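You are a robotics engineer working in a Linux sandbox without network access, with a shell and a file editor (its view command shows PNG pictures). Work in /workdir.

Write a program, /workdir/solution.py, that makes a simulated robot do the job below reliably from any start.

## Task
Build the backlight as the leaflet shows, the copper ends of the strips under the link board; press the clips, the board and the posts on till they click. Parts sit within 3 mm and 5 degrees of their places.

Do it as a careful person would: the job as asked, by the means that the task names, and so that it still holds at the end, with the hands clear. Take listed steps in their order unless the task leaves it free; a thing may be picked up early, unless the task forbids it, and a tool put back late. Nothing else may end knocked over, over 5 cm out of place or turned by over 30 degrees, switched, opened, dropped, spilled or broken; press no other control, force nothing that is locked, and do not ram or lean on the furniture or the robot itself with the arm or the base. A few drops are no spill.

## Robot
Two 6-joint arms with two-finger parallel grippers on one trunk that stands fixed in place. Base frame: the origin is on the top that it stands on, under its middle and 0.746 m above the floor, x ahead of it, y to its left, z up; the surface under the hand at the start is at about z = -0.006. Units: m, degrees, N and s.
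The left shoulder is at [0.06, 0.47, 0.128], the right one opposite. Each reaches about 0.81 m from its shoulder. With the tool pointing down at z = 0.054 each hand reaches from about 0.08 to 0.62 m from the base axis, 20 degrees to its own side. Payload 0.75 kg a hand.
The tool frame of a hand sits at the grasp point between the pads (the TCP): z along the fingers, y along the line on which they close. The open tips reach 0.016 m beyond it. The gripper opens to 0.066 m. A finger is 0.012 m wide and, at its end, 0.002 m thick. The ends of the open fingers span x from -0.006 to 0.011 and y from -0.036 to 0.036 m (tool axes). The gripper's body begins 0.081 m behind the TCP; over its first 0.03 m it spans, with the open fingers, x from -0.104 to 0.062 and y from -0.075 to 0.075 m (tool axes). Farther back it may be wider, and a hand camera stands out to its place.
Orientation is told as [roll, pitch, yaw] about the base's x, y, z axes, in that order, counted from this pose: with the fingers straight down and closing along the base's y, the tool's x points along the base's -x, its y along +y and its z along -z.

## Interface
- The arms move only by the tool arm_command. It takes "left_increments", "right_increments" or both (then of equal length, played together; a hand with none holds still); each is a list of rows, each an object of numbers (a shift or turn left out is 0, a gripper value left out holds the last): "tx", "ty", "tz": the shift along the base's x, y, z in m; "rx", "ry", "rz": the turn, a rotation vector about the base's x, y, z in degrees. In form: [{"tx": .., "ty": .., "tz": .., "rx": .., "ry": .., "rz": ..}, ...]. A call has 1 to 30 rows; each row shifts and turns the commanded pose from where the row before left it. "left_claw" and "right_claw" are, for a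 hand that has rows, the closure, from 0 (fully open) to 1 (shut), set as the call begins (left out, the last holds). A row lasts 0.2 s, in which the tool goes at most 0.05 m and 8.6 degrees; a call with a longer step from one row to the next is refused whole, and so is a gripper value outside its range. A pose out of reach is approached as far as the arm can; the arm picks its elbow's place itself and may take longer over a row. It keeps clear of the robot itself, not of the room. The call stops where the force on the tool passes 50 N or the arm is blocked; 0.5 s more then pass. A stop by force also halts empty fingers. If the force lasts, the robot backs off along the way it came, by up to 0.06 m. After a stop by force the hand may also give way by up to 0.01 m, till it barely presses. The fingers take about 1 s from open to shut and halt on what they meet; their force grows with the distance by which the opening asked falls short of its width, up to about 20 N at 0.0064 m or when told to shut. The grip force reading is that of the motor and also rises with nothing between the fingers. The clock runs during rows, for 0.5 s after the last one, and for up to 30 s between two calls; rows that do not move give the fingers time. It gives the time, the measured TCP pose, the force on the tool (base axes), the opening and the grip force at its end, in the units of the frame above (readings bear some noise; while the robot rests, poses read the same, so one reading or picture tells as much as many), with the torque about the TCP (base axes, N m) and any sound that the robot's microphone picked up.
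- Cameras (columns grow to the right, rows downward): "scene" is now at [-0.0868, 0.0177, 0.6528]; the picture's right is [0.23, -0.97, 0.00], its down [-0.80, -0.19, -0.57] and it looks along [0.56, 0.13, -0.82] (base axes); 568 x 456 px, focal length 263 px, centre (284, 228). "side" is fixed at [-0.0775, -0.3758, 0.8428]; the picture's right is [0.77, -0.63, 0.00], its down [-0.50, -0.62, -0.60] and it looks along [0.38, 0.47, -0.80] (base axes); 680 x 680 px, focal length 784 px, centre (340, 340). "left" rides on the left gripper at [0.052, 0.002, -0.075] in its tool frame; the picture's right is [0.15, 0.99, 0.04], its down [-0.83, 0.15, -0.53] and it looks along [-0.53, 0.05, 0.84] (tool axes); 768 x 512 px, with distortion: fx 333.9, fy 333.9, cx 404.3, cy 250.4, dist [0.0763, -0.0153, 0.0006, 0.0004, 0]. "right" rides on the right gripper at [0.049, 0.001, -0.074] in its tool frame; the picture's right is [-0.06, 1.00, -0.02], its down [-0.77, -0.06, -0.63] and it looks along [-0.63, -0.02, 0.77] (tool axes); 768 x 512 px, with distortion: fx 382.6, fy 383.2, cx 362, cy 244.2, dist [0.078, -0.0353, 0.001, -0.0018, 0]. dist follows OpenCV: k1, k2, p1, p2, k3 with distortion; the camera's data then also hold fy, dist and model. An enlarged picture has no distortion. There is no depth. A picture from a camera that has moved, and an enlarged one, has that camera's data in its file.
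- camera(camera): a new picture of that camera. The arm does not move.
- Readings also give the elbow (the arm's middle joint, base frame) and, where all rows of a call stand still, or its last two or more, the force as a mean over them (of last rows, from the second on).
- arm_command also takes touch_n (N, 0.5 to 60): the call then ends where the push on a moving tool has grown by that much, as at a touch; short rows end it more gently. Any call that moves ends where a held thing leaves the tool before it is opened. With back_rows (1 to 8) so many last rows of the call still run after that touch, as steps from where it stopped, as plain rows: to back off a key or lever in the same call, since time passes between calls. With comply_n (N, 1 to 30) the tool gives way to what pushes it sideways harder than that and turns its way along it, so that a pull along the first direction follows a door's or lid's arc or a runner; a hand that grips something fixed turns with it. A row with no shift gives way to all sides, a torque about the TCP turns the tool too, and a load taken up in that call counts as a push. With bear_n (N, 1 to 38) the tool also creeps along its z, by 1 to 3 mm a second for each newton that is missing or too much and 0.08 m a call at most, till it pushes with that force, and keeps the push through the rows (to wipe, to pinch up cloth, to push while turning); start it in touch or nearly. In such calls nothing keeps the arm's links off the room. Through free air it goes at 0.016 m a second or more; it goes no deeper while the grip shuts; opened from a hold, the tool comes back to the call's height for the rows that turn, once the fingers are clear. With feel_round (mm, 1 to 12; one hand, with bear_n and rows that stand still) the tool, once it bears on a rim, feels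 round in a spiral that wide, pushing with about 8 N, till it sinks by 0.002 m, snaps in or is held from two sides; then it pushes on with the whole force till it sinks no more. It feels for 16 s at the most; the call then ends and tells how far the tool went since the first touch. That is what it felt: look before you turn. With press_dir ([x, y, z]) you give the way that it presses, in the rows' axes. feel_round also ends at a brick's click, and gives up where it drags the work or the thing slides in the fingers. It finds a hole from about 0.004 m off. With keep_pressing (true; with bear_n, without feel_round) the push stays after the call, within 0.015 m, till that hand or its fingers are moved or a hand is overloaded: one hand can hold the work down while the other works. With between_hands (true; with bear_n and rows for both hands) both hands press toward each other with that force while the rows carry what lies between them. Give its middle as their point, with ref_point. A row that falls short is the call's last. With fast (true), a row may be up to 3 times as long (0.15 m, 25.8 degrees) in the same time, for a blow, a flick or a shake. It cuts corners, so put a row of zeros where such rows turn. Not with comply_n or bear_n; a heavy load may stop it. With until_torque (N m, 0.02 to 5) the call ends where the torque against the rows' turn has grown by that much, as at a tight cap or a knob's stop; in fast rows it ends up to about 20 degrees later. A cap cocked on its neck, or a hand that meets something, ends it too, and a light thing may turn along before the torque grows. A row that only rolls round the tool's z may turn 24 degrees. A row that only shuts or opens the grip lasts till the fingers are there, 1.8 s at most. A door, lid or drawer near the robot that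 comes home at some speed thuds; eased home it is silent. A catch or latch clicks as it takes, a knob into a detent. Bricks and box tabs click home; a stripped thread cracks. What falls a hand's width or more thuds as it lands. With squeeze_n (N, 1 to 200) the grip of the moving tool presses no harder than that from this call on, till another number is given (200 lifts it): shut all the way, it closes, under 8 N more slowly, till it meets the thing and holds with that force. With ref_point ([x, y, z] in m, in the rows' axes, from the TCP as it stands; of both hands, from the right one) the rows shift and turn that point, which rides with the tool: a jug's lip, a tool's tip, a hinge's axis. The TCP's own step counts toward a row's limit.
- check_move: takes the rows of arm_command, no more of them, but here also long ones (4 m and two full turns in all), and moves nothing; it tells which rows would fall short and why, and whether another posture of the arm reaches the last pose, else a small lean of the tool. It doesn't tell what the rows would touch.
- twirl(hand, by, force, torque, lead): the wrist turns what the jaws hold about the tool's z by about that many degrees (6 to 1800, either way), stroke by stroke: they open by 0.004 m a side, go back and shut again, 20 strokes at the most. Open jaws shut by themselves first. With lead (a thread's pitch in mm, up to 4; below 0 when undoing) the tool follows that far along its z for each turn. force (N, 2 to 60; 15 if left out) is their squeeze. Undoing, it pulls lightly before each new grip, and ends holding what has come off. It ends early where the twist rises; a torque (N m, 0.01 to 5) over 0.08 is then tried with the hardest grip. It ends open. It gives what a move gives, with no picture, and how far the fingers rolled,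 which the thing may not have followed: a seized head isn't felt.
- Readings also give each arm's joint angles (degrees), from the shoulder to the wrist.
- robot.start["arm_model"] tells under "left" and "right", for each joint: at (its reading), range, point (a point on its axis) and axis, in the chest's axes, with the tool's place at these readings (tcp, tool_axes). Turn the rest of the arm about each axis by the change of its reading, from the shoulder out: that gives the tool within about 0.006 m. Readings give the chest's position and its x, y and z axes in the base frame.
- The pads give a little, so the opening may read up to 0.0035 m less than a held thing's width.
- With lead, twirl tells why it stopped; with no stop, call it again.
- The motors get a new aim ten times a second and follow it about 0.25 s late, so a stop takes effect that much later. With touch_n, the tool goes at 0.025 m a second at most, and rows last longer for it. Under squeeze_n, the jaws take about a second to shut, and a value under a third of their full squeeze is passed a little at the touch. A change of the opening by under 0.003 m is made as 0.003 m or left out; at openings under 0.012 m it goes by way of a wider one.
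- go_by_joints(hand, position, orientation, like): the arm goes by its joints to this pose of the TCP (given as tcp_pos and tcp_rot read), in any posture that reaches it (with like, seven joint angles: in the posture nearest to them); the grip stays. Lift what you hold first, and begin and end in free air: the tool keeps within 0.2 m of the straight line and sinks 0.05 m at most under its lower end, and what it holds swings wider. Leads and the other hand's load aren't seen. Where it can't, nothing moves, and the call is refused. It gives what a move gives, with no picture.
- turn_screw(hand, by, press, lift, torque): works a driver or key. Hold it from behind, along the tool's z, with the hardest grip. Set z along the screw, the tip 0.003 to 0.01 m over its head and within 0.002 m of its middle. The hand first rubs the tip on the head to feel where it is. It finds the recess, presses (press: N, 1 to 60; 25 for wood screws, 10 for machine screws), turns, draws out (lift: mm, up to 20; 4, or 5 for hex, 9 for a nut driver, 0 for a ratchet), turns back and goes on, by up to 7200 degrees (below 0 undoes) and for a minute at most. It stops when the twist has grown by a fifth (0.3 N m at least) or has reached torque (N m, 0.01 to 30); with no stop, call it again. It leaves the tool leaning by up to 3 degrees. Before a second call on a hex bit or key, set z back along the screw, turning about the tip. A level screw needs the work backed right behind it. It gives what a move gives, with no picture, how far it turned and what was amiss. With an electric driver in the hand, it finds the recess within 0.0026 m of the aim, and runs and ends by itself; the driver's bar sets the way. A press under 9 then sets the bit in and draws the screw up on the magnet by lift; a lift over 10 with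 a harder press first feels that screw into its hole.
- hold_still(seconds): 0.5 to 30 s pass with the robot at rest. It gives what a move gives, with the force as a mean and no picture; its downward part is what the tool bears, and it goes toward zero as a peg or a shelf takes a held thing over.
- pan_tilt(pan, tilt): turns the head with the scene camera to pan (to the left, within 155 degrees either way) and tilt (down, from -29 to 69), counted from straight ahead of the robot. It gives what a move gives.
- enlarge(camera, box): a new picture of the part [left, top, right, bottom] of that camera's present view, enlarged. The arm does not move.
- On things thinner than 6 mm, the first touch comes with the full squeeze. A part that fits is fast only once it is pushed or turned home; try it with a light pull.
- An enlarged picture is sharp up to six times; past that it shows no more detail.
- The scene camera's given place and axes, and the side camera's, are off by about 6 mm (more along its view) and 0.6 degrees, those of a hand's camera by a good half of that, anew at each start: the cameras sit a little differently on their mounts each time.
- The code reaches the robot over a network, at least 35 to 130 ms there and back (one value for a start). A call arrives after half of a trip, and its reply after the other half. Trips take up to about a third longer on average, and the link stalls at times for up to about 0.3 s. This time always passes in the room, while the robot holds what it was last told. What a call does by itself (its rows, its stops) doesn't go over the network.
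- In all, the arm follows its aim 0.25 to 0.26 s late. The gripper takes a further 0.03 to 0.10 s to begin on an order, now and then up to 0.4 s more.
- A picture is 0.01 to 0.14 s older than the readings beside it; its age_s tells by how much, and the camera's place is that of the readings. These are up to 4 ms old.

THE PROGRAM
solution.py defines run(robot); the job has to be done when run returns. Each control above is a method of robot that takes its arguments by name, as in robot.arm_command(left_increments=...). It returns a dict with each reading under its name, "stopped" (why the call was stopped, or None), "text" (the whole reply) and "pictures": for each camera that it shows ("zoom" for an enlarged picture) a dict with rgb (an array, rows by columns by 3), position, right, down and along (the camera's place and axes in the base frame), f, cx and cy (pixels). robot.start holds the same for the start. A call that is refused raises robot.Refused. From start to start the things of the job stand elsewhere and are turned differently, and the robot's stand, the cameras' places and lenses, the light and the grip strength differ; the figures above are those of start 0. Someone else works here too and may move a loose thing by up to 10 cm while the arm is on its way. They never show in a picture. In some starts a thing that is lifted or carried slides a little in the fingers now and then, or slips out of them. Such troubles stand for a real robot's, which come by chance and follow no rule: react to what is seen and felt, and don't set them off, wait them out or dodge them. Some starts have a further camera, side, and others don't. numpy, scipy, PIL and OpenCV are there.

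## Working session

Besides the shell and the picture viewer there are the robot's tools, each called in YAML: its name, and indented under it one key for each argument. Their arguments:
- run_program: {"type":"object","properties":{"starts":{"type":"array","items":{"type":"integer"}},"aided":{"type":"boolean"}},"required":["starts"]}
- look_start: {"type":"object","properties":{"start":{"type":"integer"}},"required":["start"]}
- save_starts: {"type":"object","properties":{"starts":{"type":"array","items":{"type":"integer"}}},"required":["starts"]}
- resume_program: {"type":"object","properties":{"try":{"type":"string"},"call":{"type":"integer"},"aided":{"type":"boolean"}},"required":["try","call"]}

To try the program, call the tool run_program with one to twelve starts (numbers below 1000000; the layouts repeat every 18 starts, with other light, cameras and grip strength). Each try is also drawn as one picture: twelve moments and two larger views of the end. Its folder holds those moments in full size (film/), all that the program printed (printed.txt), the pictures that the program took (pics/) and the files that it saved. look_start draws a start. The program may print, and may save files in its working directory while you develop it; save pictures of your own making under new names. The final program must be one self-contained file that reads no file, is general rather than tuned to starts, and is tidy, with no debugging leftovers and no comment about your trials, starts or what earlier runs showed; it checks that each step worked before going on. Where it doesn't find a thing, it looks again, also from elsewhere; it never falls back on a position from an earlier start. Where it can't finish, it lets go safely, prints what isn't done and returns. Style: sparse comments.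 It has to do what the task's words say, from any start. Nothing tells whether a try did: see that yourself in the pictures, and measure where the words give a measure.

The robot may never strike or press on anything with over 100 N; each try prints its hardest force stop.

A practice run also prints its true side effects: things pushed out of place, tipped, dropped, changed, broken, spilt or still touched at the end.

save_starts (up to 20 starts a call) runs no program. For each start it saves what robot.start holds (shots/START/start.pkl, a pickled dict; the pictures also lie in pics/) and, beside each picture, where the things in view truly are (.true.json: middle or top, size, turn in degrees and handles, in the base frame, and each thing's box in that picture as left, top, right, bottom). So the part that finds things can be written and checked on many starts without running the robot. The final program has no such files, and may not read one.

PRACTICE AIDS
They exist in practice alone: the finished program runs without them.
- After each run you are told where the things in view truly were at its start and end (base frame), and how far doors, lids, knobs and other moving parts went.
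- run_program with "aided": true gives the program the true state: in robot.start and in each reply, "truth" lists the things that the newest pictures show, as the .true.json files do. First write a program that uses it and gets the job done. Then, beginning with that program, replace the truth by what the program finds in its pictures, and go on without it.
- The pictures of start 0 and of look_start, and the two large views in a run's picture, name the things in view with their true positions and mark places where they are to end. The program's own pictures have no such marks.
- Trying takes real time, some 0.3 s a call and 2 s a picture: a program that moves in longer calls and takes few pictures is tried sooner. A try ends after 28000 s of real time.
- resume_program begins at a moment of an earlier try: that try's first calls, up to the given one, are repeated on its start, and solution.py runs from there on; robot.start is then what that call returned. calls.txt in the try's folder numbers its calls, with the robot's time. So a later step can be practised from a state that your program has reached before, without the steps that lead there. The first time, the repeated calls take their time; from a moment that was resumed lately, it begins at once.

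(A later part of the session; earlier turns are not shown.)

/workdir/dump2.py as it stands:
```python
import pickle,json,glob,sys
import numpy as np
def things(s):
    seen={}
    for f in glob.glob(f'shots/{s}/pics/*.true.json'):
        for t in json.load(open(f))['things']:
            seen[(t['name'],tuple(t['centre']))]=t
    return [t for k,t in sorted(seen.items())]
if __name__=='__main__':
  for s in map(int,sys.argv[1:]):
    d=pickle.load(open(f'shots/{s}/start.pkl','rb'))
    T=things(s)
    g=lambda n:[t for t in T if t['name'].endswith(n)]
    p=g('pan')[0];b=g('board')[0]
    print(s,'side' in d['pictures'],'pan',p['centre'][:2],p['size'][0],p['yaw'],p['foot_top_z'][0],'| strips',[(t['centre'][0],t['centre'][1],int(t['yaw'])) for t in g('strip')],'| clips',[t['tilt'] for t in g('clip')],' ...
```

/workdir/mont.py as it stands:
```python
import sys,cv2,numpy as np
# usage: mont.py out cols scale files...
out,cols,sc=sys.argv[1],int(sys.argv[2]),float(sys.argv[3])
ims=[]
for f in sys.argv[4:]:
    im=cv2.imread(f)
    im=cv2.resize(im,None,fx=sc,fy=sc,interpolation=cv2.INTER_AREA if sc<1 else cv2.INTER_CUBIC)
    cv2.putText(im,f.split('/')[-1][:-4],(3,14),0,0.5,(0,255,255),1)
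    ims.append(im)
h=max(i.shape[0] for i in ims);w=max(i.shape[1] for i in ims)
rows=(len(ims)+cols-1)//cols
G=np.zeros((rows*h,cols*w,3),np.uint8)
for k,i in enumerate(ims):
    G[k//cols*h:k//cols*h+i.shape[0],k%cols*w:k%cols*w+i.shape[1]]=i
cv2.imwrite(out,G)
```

```bash
cd /workdir; mkdir -p src; cat > src/a_geom.py <<'E'
"""Builds the LED backlight: strips, clips, link board and posts, in the leaflet's order."""
import itertools

import cv2
import numpy as np
from scipy.ndimage import map_coordinates
from scipy.optimize import least_squares
from scipy.spatial.transform import Rotation

MM = 0.001
DEG = np.pi / 180
UP = np.array([0.0, 0.0, 1.0])
DOWNWARD = np.diag([-1.0, 1.0, -1.0])
norm = np.linalg.norm


class Setback(Exception):
    """A step did not work and may be tried again."""


# ---------------------------------------------------------------- geometry

def vec(*values):
    return np.array(values, float)


def unit(v):
    return v / norm(v)


def wrap(angle):
    return (angle + np.pi) % (2 * np.pi) - np.pi


def heading(v):
    return np.arctan2(v[1], v[0])


def turn(*rotvec):
    return cv2.Rodrigues(np.array(rotvec, float))[0]


def rotvec(R):
    return Rotation.from_matrix(R[:3, :3]).as_rotvec()


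def pose(p=(0, 0, 0), R=None):
    T = np.eye(4)
    T[:3, 3] = p
    if R is not None:
        T[:3, :3] = R[:3, :3]
    return T


def inv(T):
    return pose(-T[:3, :3].T @ T[:3, 3], T[:3, :3].T)


def apply(T, points):
    return np.asarray(points) @ T[:3, :3].T + T[:3, 3]


def nudged(T, step):
    """T shifted and turned about its own origin, both in the outer frame's axes."""
    return pose(T[:3, 3] + step[:3], turn(*step[3:6]) @ T[:3, :3])


def offset(T, origin):
    return np.r_[T[:3, 3] - origin[:3, 3], rotvec(T[:3, :3] @ origin[:3, :3].T)]


def raised(T, height):
    return pose(T[:3, 3] + height * UP, T)


def lean(T):
    return np.arccos(np.clip(T[2, 2], -1, 1))


def attitude(yaw, pitch=0.0):
    """Tool axes; a positive pitch lifts the camera's side of the gripper."""
    return turn(0, 0, yaw) @ turn(0, pitch, 0) @ DOWNWARD


class Kinematics:
    """Waist, shoulder, elbow and a spherical wrist. The angles are geometric, the same for both arms."""

    def __init__(self, model, chest):
        point = np.array(model["point"]) + chest
        self.shoulder = point[1]
        self.upper = norm(point[3] - point[1])
        self.fore = norm(point[5] - point[3])
        self.hand = norm(np.array(model["tcp"]) + chest - point[5])
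        self.bend_limit = model["range"][5][1] * DEG
        self.roll_limit = model["range"][6][1] * DEG

    def joints(self, q):
        waist = turn(0, 0, q[0])
        elbow = self.shoulder + waist @ turn(0, q[1], 0) @ vec(0, 0, self.upper)
        forearm = waist @ turn(0, q[1] + q[2], 0)
        return elbow, elbow + self.fore * forearm[:, 2], forearm

    def forward(self, q):
        _, wrist, forearm = self.joints(q)
        R = forearm @ turn(0, 0, q[3]) @ turn(0, q[4], 0) @ turn(0, 0, q[5])
        return pose(wrist + self.hand * R[:, 2], R)

    def inverse(self, T):
        w = T[:3, 3] - self.hand * T[:3, 2] - self.shoulder
        elbow = np.arccos(np.clip((w @ w - self.upper ** 2 - self.fore ** 2) / (2 * self.upper * self.fore), -1, 1))
        shoulder = (np.arctan2(norm(w[:2]), w[2])
                    - np.arctan2(self.fore * np.sin(elbow), self.upper + self.fore * np.cos(elbow)))
        M = (turn(0, 0, heading(w)) @ turn(0, shoulder + elbow, 0)).T @ T[:3, :3]
        return vec(heading(w), shoulder, elbow, heading(M[:, 2]), lean(M), np.arctan2(M[2, 1], -M[2, 0]))
E
cat > sysid.py <<'E'
import sys,pickle
sys.path.insert(0,'src')
from a_geom import *
np.set_printoptions(precision=2,suppress=True,linewidth=200,formatter={'float':lambda x:'%6.2f'%x})
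def rd(r,n): return pose(r[n+'_tcp_pos'],Rotation.from_euler('xyz',r[n+'_tcp_rot'],degrees=True).as_matrix()@DOWNWARD)
def load(f,n):
    H=pickle.load(open(f,'rb'))
    st=H[0][4]; K=Kinematics(st['arm_model'][n],np.array(st['chest position']))
    C=rd(st,n); out=[]
    for dl,dr,k,still,r in H:
        d=(dl if n=='left' else dr).copy(); d[3:]*=DEG
        C=nudged(C,d); T=rd(r,n)
        q=K.inverse(T)
        J=np.array([offset(K.forward(q+1e-5*e),T)/1e-5 for e in np.eye(6)]).T
        tau=J.T@np.r_[r[n+'_ft_force'],r[n+'_torque']]
        out.append((K.inverse(C)/DEG,q/DEG,tau,r['t'],np.array(r[n+'_joint angles']),k))
    return K,out
if __name__=='__main__':
    K,o=load(sys.argv[1],sys.argv[2])
    print(K.upper,K.fore,K.hand,o[5][1],o[5][4])
    W=1700;Hh=180
    im=np.full((6*Hh,W,3),255,np.uint8)
    c=np.array([x[0] for x in o])[3:];q=np.array([x[1] for x in o])[3:];tau=np.array([x[2] for x in o])[3:]
    for j in range(6):
        m=c[0,j]
        e=c[:,j]-q[:,j]
        print(j,'err min/max',e.min().round(2),e.max().round(2),'tau slope',np.polyfit(e,tau[:,j],1),np.corrcoef(e,tau[:,j])[0,1].round(2))
        for y,col in ((c[:,j]-m,(0,0,255)),(q[:,j]-m,(255,0,0)),(e,(0,150,0))):
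            P=np.c_[np.arange(len(y))*W/len(y),(j+.5)*Hh-y*35].astype(np.int32)
            cv2.polylines(im,[P],False,col,1,cv2.LINE_AA)
        cv2.line(im,(0,int((j+.5)*Hh)),(W,int((j+.5)*Hh)),(200,200,200))
    cv2.imwrite('v/a.png',im)
E
python3 sysid.py runs/005_start1/sysid.pkl left;python3 sysid.py runs/005_start0/sysid.pkl right; python3 sysid.py runs/005_start0/sysid.pkl left
```

```text
0.30587069163291863 0.30006007731785983 0.19975740286657714 [-52.77  23.89  87.23  -0.19  70.78 -52.49] [ 52.80  12.70   0.00  98.40   0.20  70.80  52.50]
0 err min/max -0.94 0.16 tau slope [ -0.41   0.02] -0.39
1 err min/max -0.06 1.74 tau slope [ -0.09   0.20] -0.09
2 err min/max -1.54 0.12 tau slope [ -2.70  -1.84] -0.88
3 err min/max -0.16 0.86 tau slope [  0.07   0.02] 0.1
4 err min/max -0.72 0.32 tau slope [  1.59   0.24] 0.42
5 err min/max -1.35 0.41 tau slope [ -0.13  -0.06] -0.69
0.30591070592576525 0.3000195493630373 0.19974230898835627 [ 62.76  48.92  47.36  -0.11  85.46  62.76] [ 62.80  37.80   0.00  58.50  -0.10  85.50  62.70]
0 err min/max -0.71 0.47 tau slope [ -0.43  -0.10] -0.39
1 err min/max -1.45 1.22 tau slope [  0.58   0.14] 0.46
2 err min/max -3.28 -0.36 tau slope [ -2.90  -5.00] -0.82
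3 err min/max -0.08 0.63 tau slope [ -0.07   0.01] -0.09
4 err min/max 0.13 1.76 tau slope [  1.82  -1.70] 0.34
5 err min/max -0.65 0.53 tau slope [ -0.12  -0.01] -0.63
0.3059261021880938 0.29994191104278844 0.19976411089082047 [-53.42  23.57  87.48  -0.08  70.51 -52.88] [ 53.40  12.30   0.00  98.70   0.10  70.60  52.80]
0 err min/max -0.63 0.44 tau slope [ -0.42  -0.03] -0.5
1 err min/max 0.02 1.68 tau slope [  0.04   0.15] 0.04
2 err min/max -1.63 0.08 tau slope [ -3.08  -2.53] -0.92
3 err min/max -0.38 0.39 tau slope [  0.14  -0.01] 0.15
4 err min/max -0.5 0.55 tau slope [  1.28  -0.08] 0.27
5 err min/max -0.89 0.66 tau slope [ -0.13  -0.01] -0.76
```

View /workdir/v/a.png

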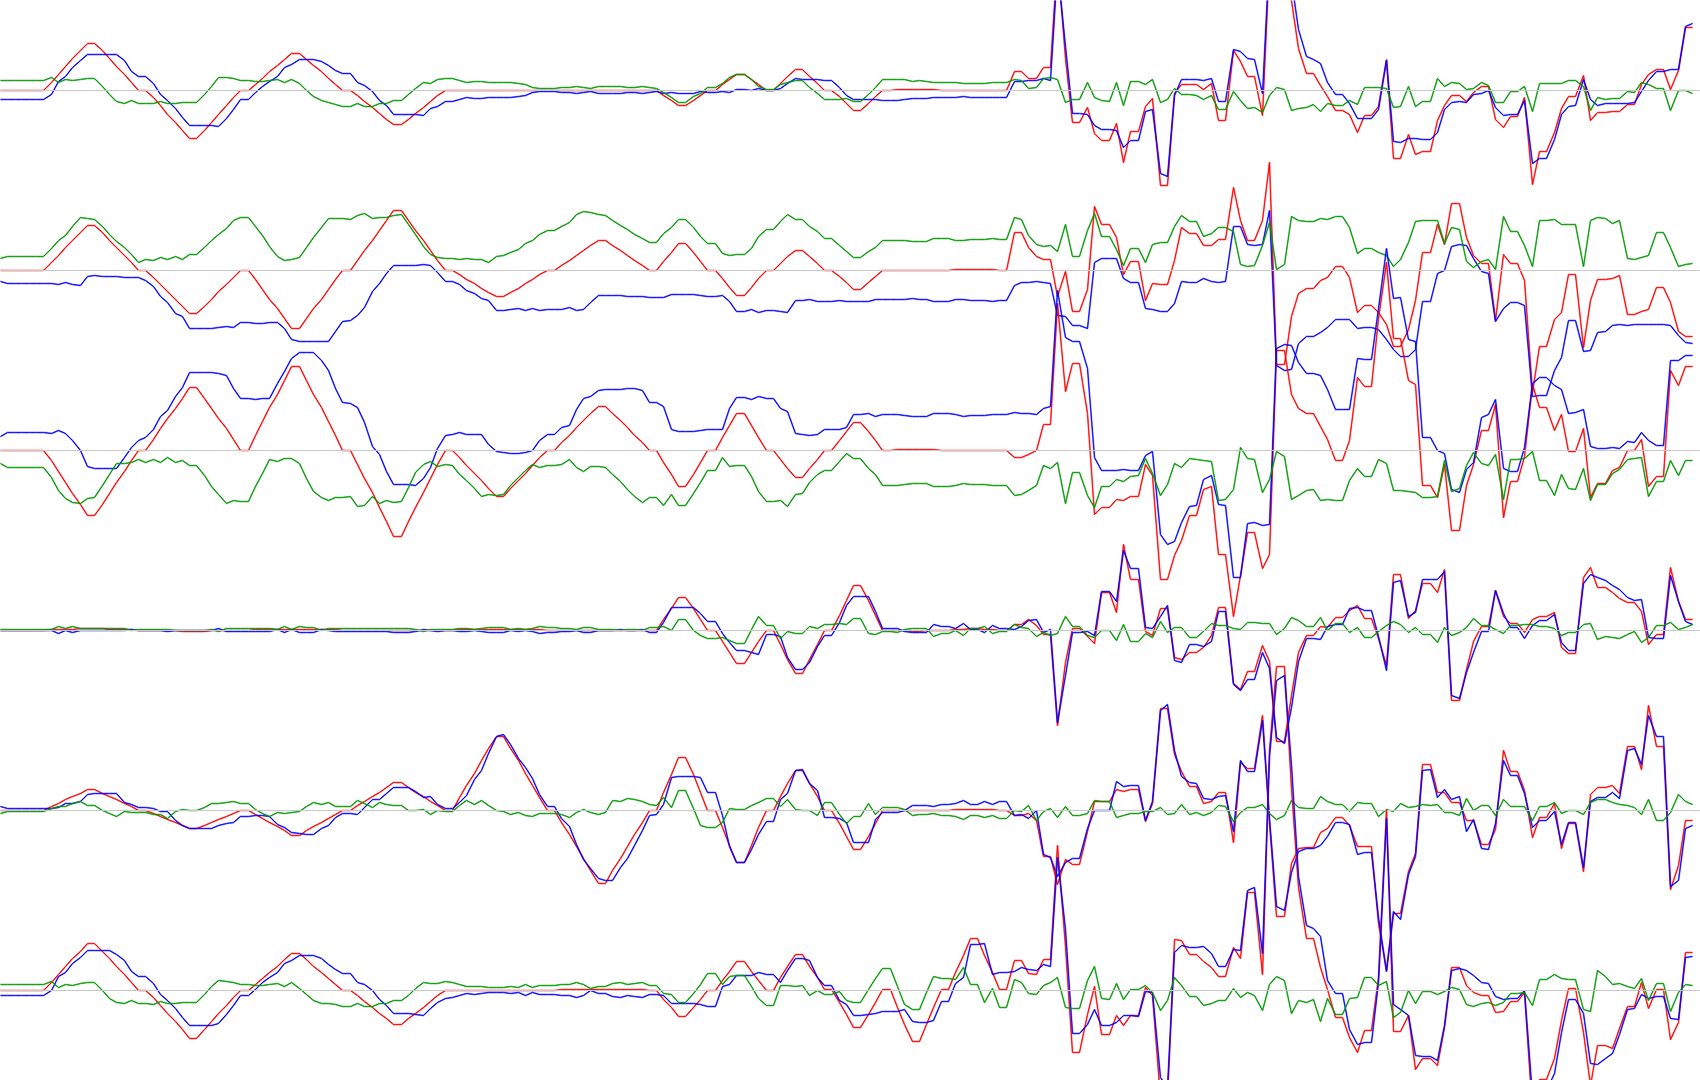

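```bash
cd /workdir; cat > sysid2.py <<'E'
from sysid import *
def load2(f,n):
    H=pickle.load(open(f,'rb'))
    st=H[0][4]; K=Kinematics(st['arm_model'][n],np.array(st['chest position']))
    C=pose(np.array(st[n+'_tcp_pos'])+[0,0,0.006],DOWNWARD); out=[]
    for dl,dr,k,still,r in H:
        d=(dl if n=='left' else dr).copy(); d[3:]*=DEG
        C=nudged(C,d); T=rd(r,n)
        q=K.inverse(T)
        f=lambda q:np.r_[offset(K.forward(q),T)*[1e4,1e4,1e4,573,573,573],(K.joints(q)[0]-r[n+'_elbow'])*1e4]
        s=least_squares(f,q);q=s.x
        out.append((K.inverse(C)/DEG,q/DEG,np.r_[r[n+'_ft_force'],r[n+'_torque']],r['t'],k,offset(C,T),s.cost))
    return out
if __name__=='__main__':
    o=load2(sys.argv[1],sys.argv[2])
    for i in range(int(sys.argv[3]),int(sys.argv[4])):
        print(i,o[i][4],'dc',o[i][0]-o[i-1][0],'dq',o[i][1]-o[i-1][1],'e',o[i][0]-o[i][1])
E
python3 sysid2.py runs/005_start0/sysid.pkl left 58 92 | sed 's/ 0\././g; s/-0\./-./g'; cat > sysid3.py <<'E'
from sysid2 import *
im=np.full((4*260,6*260,3),255,np.uint8)
for r,(f,n) in enumerate([(f'runs/005_start{s}/sysid.pkl',n) for s in (0,1) for n in ('left','right')]):
    o=load2(f,n)
    c=np.array([x[0] for x in o])[3:];q=np.array([x[1] for x in o])[3:]
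    e=(c-q)[1:];dq=np.diff(q,axis=0);dc=np.diff(c,axis=0)
    for j in range(6):
        cx,cy=j*260+130,r*260+130
        cv2.line(im,(cx-120,cy),(cx+120,cy),(200,200,200));cv2.line(im,(cx,cy-120),(cx,cy+120),(200,200,200))
        for k,(a,b,d) in enumerate(zip(dq[:,j],e[:,j],dc[:,j])):
            cv2.circle(im,(int(cx+np.clip(a,-1.2,1.2)*100),int(cy-b*100)),2,(0,150,0) if d==0 else (255,0,0) if k<138 else (0,0,255),-1)
cv2.imwrite('v/a.png',im)
E
python3 sysid3.py
```

```text
58 1 dc [ .00  .00  .00  .00  .00  .00] dq [ .00  -.00  -.02  .00  .03  -.00] e [ -.36  .24  -.77  .15  -.78  -.81]
59 1 dc [ .16  -.29  .41  .00  -.13  .16] dq [ .00  .00  .00  .00  .00  .00] e [ -.19  -.05  -.35  .15  -.91  -.65]
60 1 dc [ .17  -.29  .41  .00  -.13  .17] dq [ -.00  .00  -.00  .01  -.14  -.01] e [ -.02  -.33  .06  .14  -.90  -.47]
61 1 dc [ .17  -.28  .41  .00  -.12  .17] dq [ -.00  .00  .24  .05  -.21  -.02] e [ .15  -.62  .23  .09  -.81  -.29]
62 1 dc [ .17  -.28  .41  .00  -.12  .17] dq [ .09  -.00  .26  .17  .09  .03] e [ .23  -.90  .38  -.09  -1.02  -.15]
63 1 dc [ .17  -.28  .40  .00  -.12  .17] dq [ .00  -.31  .73  .07  -.47  .08] e [ .40  -.88  .06  -.15  -.68  -.06]
64 1 dc [ .17  -.28  .40  .00  -.12  .17] dq [ .37  -.25  .33  -.46  -.07  .52] e [ .20  -.91  .13  .30  -.72  -.41]
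65 1 dc [ .00  .00  .00  .00  .00  .00] dq [ .00  -.00  .02  .01  -.01  .00] e [ .20  -.91  .11  .30  -.71  -.41]
66 1 dc [ .00  -.13  -.22  .00  .35  -.00] dq [ .02  -.01  -.06  .04  .34  .01] e [ .17  -1.03  -.06  .26  -.70  -.42]
67 1 dc [ .00  -.13  -.23  .00  .35  .00] dq [ .02  -.32  .16  .11  -.08  -.02] e [ .16  -.84  -.45  .15  -.27  -.40]
68 1 dc [ .00  -.12  -.23  .00  .35  .00] dq [ -.01  -.01  -.12  -.00  .62  -.01] e [ .17  -.96  -.56  .15  -.53  -.40]
69 1 dc [ .00  -.12  -.23  .00  .35  .00] dq [ .13  -.13  .01  -.27  .26  .22] e [ .03  -.95  -.80  .42  -.44  -.62]
70 1 dc [ .00  -.12  -.23  .00  .35  -.00] dq [ .01  -.00  -.35  .00  .56  .01] e [ .03  -1.06  -.68  .42  -.64  -.63]
71 1 dc [ .00  -.12  -.24  .00  .35  .00] dq [ -.02  -.29  -.20  .06  .50  -.04] e [ .05  -.89  -.72  .36  -.79  -.58]
72 1 dc [ .00  .00  .00  .00  .00  .00] dq [ -.00  -.00  -.04  .00  .06  -.00] e [ .05  -.89  -.68  .36  -.84  -.58]
73 1 dc [ .00  .12  .24  .00  -.35  -.00] dq [ -.01  .00  -.01  .02  -.31  -.02] e [ .06  -.77  -.43  .34  -.89  -.56]
74 1 dc [ .00  .12  .23  .00  -.35  .00] dq [ .01  .00  .07  .01  -.48  .01] e [ .04  -.66  -.26  .33  -.77  -.57]
75 1 dc [ .00  .12  .23  .00  -.35  -.00] dq [ .02  -.00  -.04  .08  -.18  -.11] e [ .03  -.53  .01  .25  -.94  -.46]
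76 1 dc [ .00  .12  .23  .00  -.35  .00] dq [ .04  .00  .11  .04  -.39  .02] e [ -.01  -.41  .13  .21  -.91  -.49]
77 1 dc [ .00  .13  .23  .00  -.35  .00] dq [ .01  -.00  .23  -.02  -.39  -.08] e [ -.02  -.28  .13  .23  -.87  -.40]
78 1 dc [ .00  .13  .22  .00  -.35  .00] dq [ .01  .00  .20  .04  -.37  -.00] e [ -.03  -.15  .15  .20  -.85  -.40]
79 1 dc [ .00  .00  .00  .00  .00  .00] dq [ .00  .00  .00  .00  .00  .00] e [ -.03  -.15  .15  .20  -.85  -.40]
80 1 dc [ .00  .13  .22  .00  -.35  .00] dq [ -.01  .00  .20  -.01  -.35  -.01] e [ -.02  -.02  .17  .21  -.85  -.39]
81 1 dc [ .00  .13  .22  .00  -.35  .00] dq [ -.00  .00  .12  .01  -.31  -.01] e [ -.01  .11  .28  .20  -.89  -.38]
82 1 dc [ .00  .14  .22  .00  -.35  -.00] dq [ -.02  -.01  .34  -.01  -.35  -.01] e [ .00  .25  .16  .21  -.89  -.37]
83 1 dc [ .00  .14  .21  .00  -.35  .00] dq [ .02  .00  .36  -.03  -.49  .03] e [ -.01  .38  .01  .24  -.75  -.40]
84 1 dc [ .00  .14  .21  .00  -.35  .00] dq [ -.06  .20  .05  .15  -.24  -.01] e [ .04  .33  .17  .08  -.86  -.39]
85 1 dc [ .00  .14  .21  .00  -.35  -.00] dq [ .05  .09  .34  -.12  -.51  .10] e [ -.01  .38  .04  .21  -.70  -.49]
86 1 dc [ .00  .00  .00  .00  .00  .00] dq [ -.19  .12  -.10  .38  .13  -.33] e [ .18  .26  .14  -.17  -.83  -.16]
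87 1 dc [ .00  -.14  -.21  .00  .35  .00] dq [ .00  -.00  .00  -.00  -.00  -.10] e [ .18  .12  -.07  -.17  -.48  -.06]
88 1 dc [ .00  -.14  -.21  .00  .35  .00] dq [ -.01  -.00  -.02  .00  .39  -.01] e [ .19  -.02  -.26  -.17  -.52  -.05]
89 1 dc [ .00  -.14  -.21  .00  .35  -.00] dq [ .01  -.00  .01  -.01  .30  .02] e [ .18  -.16  -.48  -.16  -.47  -.07]
90 1 dc [ .00  -.14  -.22  .00  .35  .00] dq [ -.00  .00  -.01  .02  .37  -.00] e [ .18  -.29  -.68  -.18  -.49  -.07]
91 1 dc [ .00  -.13  -.22  .00  .35  .00] dq [ -.01  -.00  -.05  -.01  .43  -.00] e [ .19  -.43  -.85  -.17  -.56  -.06]
```

View /workdir/v/a.png

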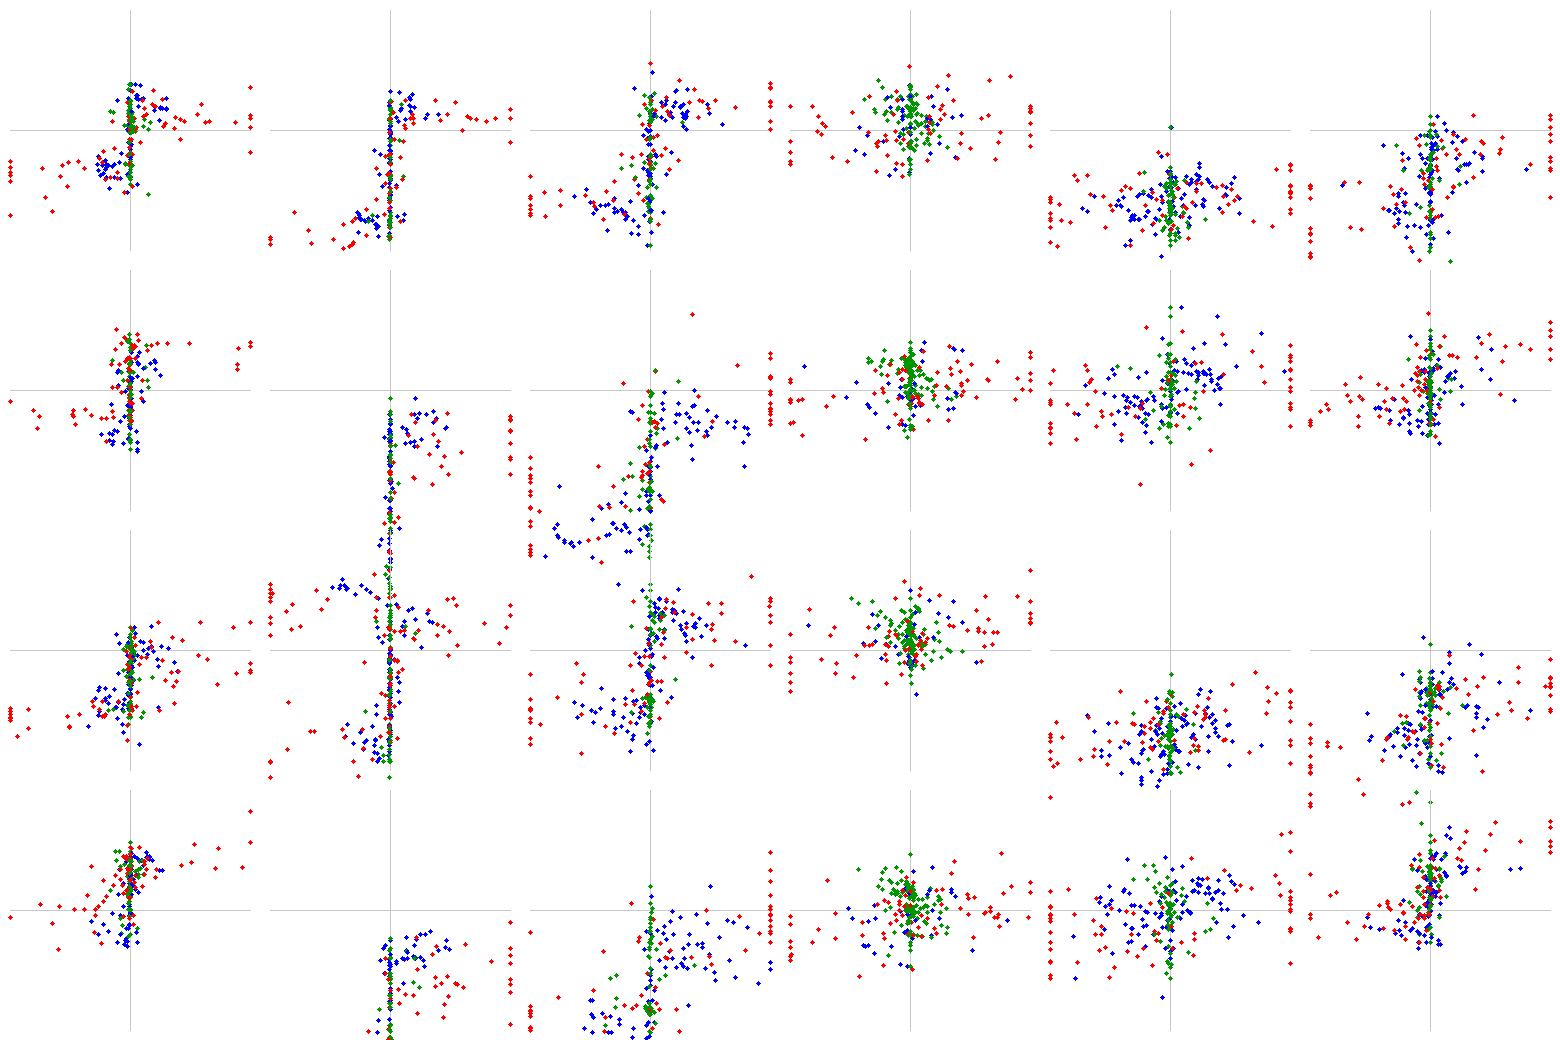

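```bash
cd /workdir; cat > sysid4.py <<'E'
from sysid import *
def load3(f,n):
    H=pickle.load(open(f,'rb'))
    st=H[0][4]; K=Kinematics(st['arm_model'][n],np.array(st['chest position']))
    C=pose(np.array(st[n+'_tcp_pos'])+[0,0,0.006],DOWNWARD); out=[]
    s=-1 if n=='left' else 1
    for dl,dr,k,still,r in H:
        d=(dl if n=='left' else dr).copy(); d[3:]*=DEG
        C=nudged(C,d); T=rd(r,n)
        a=np.array(r[n+'_joint angles'])[[0,1,3,4,5,6]]
        q=(a*[s,1,1,s,1,s]+[0,11.31,-11.31,0,0,0])*DEG
        out.append((K.inverse(C)/DEG,q/DEG,offset(T,K.forward(q))*[1e3,1e3,1e3,57.3,57.3,57.3],(r[n+'_elbow']-K.joints(q)[0])*1e3,np.r_[r[n+'_ft_force'],r[n+'_torque']]))
    return K,out
if __name__=='__main__':
  im=np.full((4*260,6*260,3),255,np.uint8)
  for r,(f,n) in enumerate([(f'runs/005_start{s}/sysid.pkl',n) for s in (0,1) for n in ('left','right')]):
    K,o=load3(f,n)
    d=np.array([x[2] for x in o])[3:];el=np.array([x[3] for x in o])[3:]
    print('tcp-fk',d.mean(0),d.std(0),'elbow',el.mean(0),el.std(0))
    c=np.array([x[0] for x in o])[3:];q=np.array([x[1] for x in o])[3:]
    e=(c-q)[1:];dq=np.diff(q,axis=0);dc=np.diff(c,axis=0)
    print('  hi',np.array([e[dq[:,j]>.15,j].mean() for j in range(6)]),np.array([e[dq[:,j]>.15,j].std() for j in range(6)]))
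    print('  lo',np.array([e[dq[:,j]<-.15,j].mean() for j in range(6)]),np.array([e[dq[:,j]<-.15,j].std() for j in range(6)]))
    e-=e.mean(0)
    for j in range(6):
        cx,cy=j*260+130,r*260+130
        cv2.line(im,(cx-120,cy),(cx+120,cy),(200,200,200));cv2.line(im,(cx,cy-120),(cx,cy+120),(200,200,200))
        for k,(a,b,d) in enumerate(zip(dq[:,j],e[:,j],dc[:,j])):
            cv2.circle(im,(int(cx+np.clip(a,-1.2,1.2)*100+np.random.uniform(-3,3)),int(cy-b*100)),2,(0,150,0) if d==0 else (255,0,0) if k<138 else (0,0,255),-1)
  cv2.imwrite('v/a.png',cv2.resize(im,None,fx=.7,fy=.7,interpolation=cv2.INTER_AREA))
E
python3 sysid4.py
```

```text
tcp-fk [ -0.24   0.31   0.03   0.01  -0.03   0.04] [  0.24   0.22   0.28   0.06   0.05   0.05] elbow [ -0.25   0.27   0.06] [  0.32   0.33   0.31]
  hi [  0.15   0.10   0.31   0.21  -0.64  -0.31] [  0.12   0.12   0.15   0.14   0.14   0.17]
  lo [ -0.44  -1.05  -0.66  -0.03  -0.84  -0.91] [  0.11   0.15   0.16   0.13   0.16   0.21]
tcp-fk [ -0.11  -0.34   0.36   0.00  -0.05  -0.05] [  0.23   0.22   0.28   0.05   0.04   0.05] elbow [ -0.16  -0.27   0.40] [  0.33   0.31   0.31]
  hi [  0.34  -0.57  -0.13   0.08   0.14   0.36] [  0.11   0.21   0.24   0.12   0.24   0.21]
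  lo [ -0.31  -2.19  -1.19  -0.16  -0.15  -0.11] [  0.12   0.17   0.29   0.13   0.19   0.17]
tcp-fk [ -0.11   0.39   0.11   0.00  -0.04   0.04] [  0.23   0.21   0.28   0.05   0.05   0.05] elbow [ -0.15   0.26   0.05] [  0.31   0.29   0.32]
  hi [ -0.05   0.21   0.32   0.28  -0.69  -0.45] [  0.14   0.15   0.19   0.17   0.18   0.18]
  lo [ -0.59  -0.99  -0.52  -0.02  -0.92  -1.03] [  0.13   0.29   0.26   0.13   0.17   0.21]
tcp-fk [  0.01  -0.26   0.28  -0.01  -0.05  -0.04] [  0.29   0.21   0.34   0.06   0.05   0.05] elbow [  0.00  -0.24   0.33] [  0.30   0.33   0.35]
  hi [  0.50  -0.65  -0.20   0.07   0.12   0.60] [  0.12   0.23   0.27   0.13   0.23   0.16]
  lo [ -0.03  -2.18  -1.19  -0.20  -0.13  -0.05] [  0.21   0.19   0.38   0.17   0.24   0.16]
```

View /workdir/v/a.png

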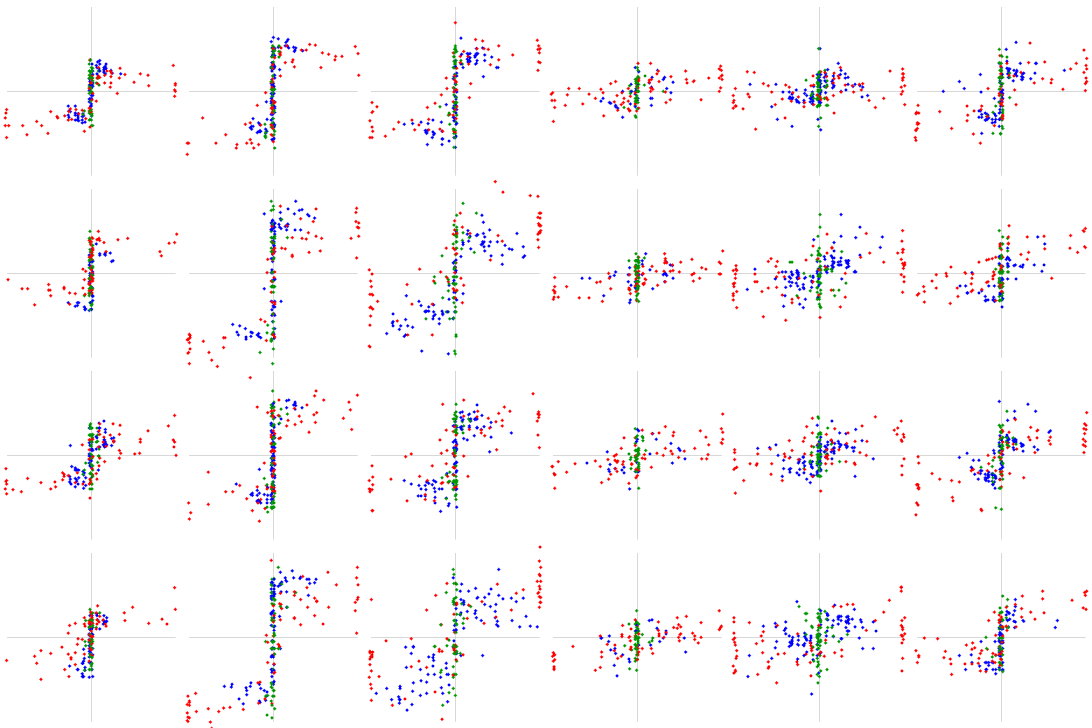

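```bash
cd /workdir; cat > sysid5.py <<'E'
from sysid import *
K,o=load(sys.argv[1],sys.argv[2])
f=lambda v:' '.join('%4d'%round(x*100) for x in v)
for i in eval(sys.argv[3]):
    print('%3d'%i,o[i][5],'dc',f(o[i][0]-o[i-1][0]),'|dq',f(o[i][1]-o[i-1][1]),'|e',f(o[i][0]-o[i][1]))
E
python3 sysid5.py runs/005_start1/sysid.pkl left "list(range(3,14))+list(range(66,87))+list(range(150,165))"
```

```text
  3 10 dc 1104 -2723 6415   27 -3695 1095 |dq 1138 -2728 6424   -9 -3644 1119 |e  -34   -4    9   46  -63  -20
  4 1 dc    0    0    0    0    0    0 |dq    9  -19   31    0  -12    9 |e  -42   15  -23   46  -51  -29
  5 1 dc    0    0    0    0    0    0 |dq    0    0    0    0    0    0 |e  -42   15  -23   46  -51  -29
  6 1 dc    0    0    0    0    0    0 |dq    0    0    0    0    0    0 |e  -42   15  -23   46  -51  -29
  7 1 dc    0    0    0    0    0    0 |dq    0    0    0    0    0    0 |e  -42   15  -23   46  -51  -29
  8 10 dc    0    0    0    0    0    0 |dq    0    0    0    0    0    0 |e  -42   15  -23   46  -51  -29
  9 10 dc    0    0    0    0    0    0 |dq   -1   -1    2    0    0   -1 |e  -41   16  -24   46  -50  -28
 10 1 dc   23   21  -30    1    9   22 |dq   10    1   -1    1    0   20 |e  -29   36  -54   46  -41  -25
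 11 1 dc   22   21  -31    1    9   22 |dq   16    1    1    1   -2   16 |e  -22   57  -86   46  -30  -19
 12 1 dc   22   21  -31    1   10   22 |dq   12   -4    6    1   -2   21 |e  -12   83 -123   45  -19  -18
 13 1 dc   22   21  -31    1   10   22 |dq   31    5  -42    4    9   19 |e  -21   99 -112   42  -18  -15
 66 1 dc    0  -13  -22    0   35    0 |dq    2   -7   -2   -4   37    3 |e  -13   23  -59   46  -22  -20
 67 1 dc    0  -13  -22    0   35    0 |dq    1  -20   -2    0   22    1 |e  -14   30  -79   46   -9  -20
 68 1 dc    0  -13  -22    0   35    0 |dq    1   -1  -12   -4   41    3 |e  -15   18  -89   50  -15  -23
 69 1 dc    0  -13  -22    0   35    0 |dq    0  -21    2    6   27   -2 |e  -15   27 -114   43   -8  -21
 70 1 dc    0  -13  -23    0   35    0 |dq    0  -15  -24   -6   31    2 |e  -16   29 -113   49   -3  -23
 71 1 dc    0  -12  -23    0   35    0 |dq   -4   -1  -35    6   44   -6 |e  -11   18 -101   43  -12  -16
 72 1 dc    0    0    0    0    0    0 |dq    1   -1    2    0   -1    1 |e  -12   20 -103   43  -11  -17
 73 1 dc    0   12   23    0  -35    0 |dq    3   -3    2   -6   -7    5 |e  -15   35  -82   49  -39  -23
 74 1 dc    0   13   23    0  -35    0 |dq   11    4   -3    4  -30   -1 |e  -26   43  -57   46  -45  -22
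 75 1 dc    0   13   22    0  -35    0 |dq    9    2    5    4  -35   -2 |e  -35   54  -39   42  -45  -20
 76 1 dc    0   13   22    0  -35    0 |dq   -1   -4   19   -4  -37    0 |e  -34   70  -36   46  -43  -20
 77 1 dc    0   13   22    0  -35    0 |dq    3   -1   20    2  -33    3 |e  -37   85  -34   44  -45  -23
 78 1 dc    0   13   22    0  -35    0 |dq   -2   -1   24    4  -51   -3 |e  -36   99  -36   41  -30  -19
 79 1 dc    0    0    0    0    0    0 |dq    0    0    0    0    0    0 |e  -36   99  -36   41  -30  -19
 80 1 dc    0   14   21    0  -35    0 |dq   -1    3    5    2  -23   -2 |e  -35  110  -20   39  -42  -18
 81 1 dc    0   14   21    0  -35    0 |dq    8   -5   52   -4  -69    9 |e  -42  128  -50   43   -8  -27
 82 1 dc    0   14   21    0  -35    0 |dq    3    3    1   -6  -13    5 |e  -45  139  -31   50  -30  -32
 83 1 dc    0   14   21    0  -35    0 |dq   -8   -1   26    8  -31  -11 |e  -37  154  -36   41  -34  -22
 84 1 dc    0   14   20    0  -35    0 |dq   -1    4    5    2  -23   -2 |e  -36  165  -21   39  -46  -20
 85 1 dc    0   15   20    0  -35    0 |dq    5   32   10   -9  -36    8 |e  -41  148  -11   48  -45  -29
 86 1 dc    0    0    0    0    0    0 |dq   -4   -3    6    8   -9   -7 |e  -37  151  -17   40  -36  -22
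150 2 dc -182 -114   78   95  -12 -301 |dq -186  -17   -4   85   14 -298 |e  -76   45  -65   71  -25  -86
151 1 dc    0    0    0    0    0    0 |dq   -2   -9    4   17   -7  -18 |e  -74   54  -69   54  -18  -68
152 5 dc   43   62 -143  -24   93  108 |dq   -1    4  -74    1   70   18 |e  -30  112 -138   30    5   21
153 5 dc  -74  235 -287  -19   86   81 |dq  -39  177 -277   -8   70  123 |e  -65  170 -148   19   21  -20
154 5 dc  -19  -51   20  146    0 -137 |dq  -20   11  -13  112   10  -89 |e  -64  108 -115   53   11  -69
155 1 dc    0    0    0    0    0    0 |dq    0    0    0    0    0    0 |e  -64  108 -115   53   11  -69
156 2 dc   47  -37   22  -56   34   53 |dq    1   -6    7  -26   17    0 |e  -17   77 -100   23   28  -16
157 5 dc -111 -104   -1  194   -8  -26 |dq  -50  -23  -14  152   42    7 |e  -78   -5  -87   65  -21  -49
158 2 dc   87   37   10 -101    7   27 |dq   24   -4   -1  -62   12   -4 |e  -15   36  -75   26  -26  -19
159 1 dc    0    0    0    0    0    0 |dq    0    0    0    0    0    0 |e  -15   36  -75   26  -26  -19
160 2 dc   73 -113   92 -147  -93   81 |dq   71  -94   53 -132  -91   85 |e  -13   17  -36   10  -29  -23
161 5 dc   22   50  -31  -12   53  -22 |dq    9   -4   16  -31   48   20 |e    0   71  -83   29  -24  -65
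162 2 dc -249   -3 -299   77  272 -294 |dq -182    7 -280   77  243 -326 |e  -67   61 -102   30    6  -33
163 1 dc    0    0    0    0    0    0 |dq   -2    0   -2    0    2   -2 |e  -65   61 -100   30    4  -31
164 5 dc  262   68   70 -142 -133  455 |dq  223   -9    9 -136  -90  423 |e  -25  139  -40   24  -39    1
```

```bash
cd /workdir
cat > src/b_vision.py <<'E'
from a_geom import *
# ---------------------------------------------------------------- pictures

def lathe(profile, x=0.0, y=0.0, sides=32):
    """Points of a convex solid of revolution; profile is (radius, height) in mm."""
    a = np.arange(sides) * 2 * np.pi / sides
    return np.vstack([np.c_[x + r * np.cos(a), y + r * np.sin(a), np.full(sides, z)] for r, z in profile]) * MM


def block(xs, ys, zs):
    return np.array(list(itertools.product(xs, ys, zs)), float) * MM


class View:
    """An undistorted picture and its camera's pose."""

    def __init__(self, picture):
        self.rgb = cv2.GaussianBlur(picture["rgb"].astype(np.float32), (0, 0), 0.7)
        self.f = picture["f"]
        self.centre = vec(picture["cx"], picture["cy"]) - 0.5
        self.T = pose(picture["position"], Rotation.from_matrix(
            np.c_[picture["right"], picture["down"], picture["along"]]).as_matrix())
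        self.size = vec(*self.rgb.shape[1::-1])
        r, g, b = np.moveaxis(self.rgb, 2, 0)
        self.light = (r + g + b) / 3
        self.yellow = (0.5 * (r + g) - b) / (self.light + 25)

    def project(self, points):
        c = apply(inv(self.T), points)
        return self.centre + self.f * c[..., :2] / np.maximum(c[..., 2:], 5 * MM)

    def ray(self, pixels):
        xy = (np.asarray(pixels) - self.centre) / self.f
        return np.concatenate([xy, np.ones_like(xy[..., :1])], -1) @ self.T[:3, :3].T

    def on_level(self, pixels, z):
        ray = self.ray(pixels)
        return self.T[:3, 3] + ray * (z - self.T[2, 3]) / ray[..., 2:]

    def covers(self, pixels, margin=0):
        return np.all((pixels >= margin) & (pixels <= self.size - 1 - margin), -1)


def sample(image, pixels):
    return map_coordinates(image, [pixels[..., 1], pixels[..., 0]], order=1, mode="nearest")


def outline(view, T, solids, spacing=4.0):
    """Points (in the thing's frame) on the outline of a union of convex solids, and their normals in the picture."""
    points, normals, owners, hulls = [], [], [], []
    for solid in solids:
        solid = solid[apply(inv(view.T) @ T, solid)[:, 2] > 15 * MM]
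        if len(solid) < 3:
            continue
        uv = view.project(apply(T, solid))
        a = cv2.convexHull(uv.astype(np.float32), returnPoints=False)[:, 0]
        b = np.roll(a, -1)
        side = uv[b] - uv[a]
        length = norm(side, axis=1) + 1e-9
        normal = np.c_[side[:, 1], -side[:, 0]] / length[:, None]
        run = np.r_[0, np.cumsum(length)]
        s = np.linspace(0, run[-1], int(np.clip(run[-1] / spacing, 8, 400)), endpoint=False)
        k = np.searchsorted(run, s, "right") - 1
        points.append(solid[a[k]] + ((s - run[k]) / length[k])[:, None] * (solid[b[k]] - solid[a[k]]))
        normals.append(normal[k])
        owners.append(np.full(len(s), len(hulls)))
        hulls.append((normal, (normal * uv[a]).sum(1)))
    if not points:
        return np.zeros((0, 3)), np.zeros((0, 2))
    points, normals, owners = np.vstack(points), np.vstack(normals), np.concatenate(owners)
    uv = view.project(apply(T, points))
    keep = view.covers(uv, 3)
    for i, (normal, reach) in enumerate(hulls):
        keep &= (owners == i) | ((uv @ normal.T - reach).max(1) > 0.5)
    return points[keep], normals[keep]


def find_edges(image, uv, normals, reach):
    """Along each normal: where the image drops most steeply, and by how much."""
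    steps = np.arange(-reach - 2, reach + 3.0)
    profile = sample(image, uv[:, None] + steps[:, None] * normals[:, None])
    drop = profile[:, :-2] - profile[:, 2:]
    k = 1 + np.argmax(drop[:, 1:-1] * (1 - 0.4 * np.abs(steps[2:-2]) / reach), 1)
    before, peak, after = (drop[np.arange(len(k)), k + i] for i in (-1, 0, 1))
    shift = np.clip(0.5 * (after - before) / np.maximum(2 * peak - before - after, 1e-6), -1, 1)
    return steps[k + 1] + shift, peak
E
cat > panmodel.py <<'E'
import sys,pickle
sys.path.insert(0,'src')
from b_vision import *
np.set_printoptions(precision=2,suppress=True,linewidth=200)
L=pickle.load(open('runs/003_start0/log.pkl','rb'))
s=0.361/0.34
Tp=pose([0.283,0.109,-0.006],turn(0,0,-154*DEG))
for e in L:
    if e['tag'] in('scene','side'):
        v=View(e['pic'])
        n,lab,st,c=cv2.connectedComponentsWithStats((v.yellow>0.25).astype(np.uint8))
        P=apply(inv(Tp),v.on_level(c[1:],0.004))/s*1000
        for p,a in zip(P,st[1:,4]):
            if abs(p[0])<170 and abs(p[1])<105: print(e['tag'],p[:2],a)
E
python3 panmodel.py
```

```text
side [-135.29  -32.99] 400
side [-135.37   33.39] 405
side [-68.47 -68.15] 108
side [-68.57  -1.41] 107
side [-63.41  33.99] 83
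side [-23.18 -32.11] 86
side [-68.48  65.48] 107
side [16.82 33.99] 89
side [ 73.3  -68.07] 116
side [ 57.09 -32.11] 94
side [73.18 -1.4 ] 113
side [73.12 65.28] 118
side [97.1  34.11] 99
scene [-126.45   25.11] 149
scene [-126.63  -40.04] 151
scene [-61.37  58.96] 37
scene [-56.44  25.2 ] 25
scene [-61.54  -6.64] 33
scene [-61.98 -72.32] 36
scene [-17.66 -39.85] 26
scene [21.81 25.34] 28
scene [77.48 59.73] 37
scene [ 60.87 -39.54] 29
scene [77.36 -5.92] 34
scene [ 77.29 -71.91] 34
scene [100.24  25.8 ] 33
```

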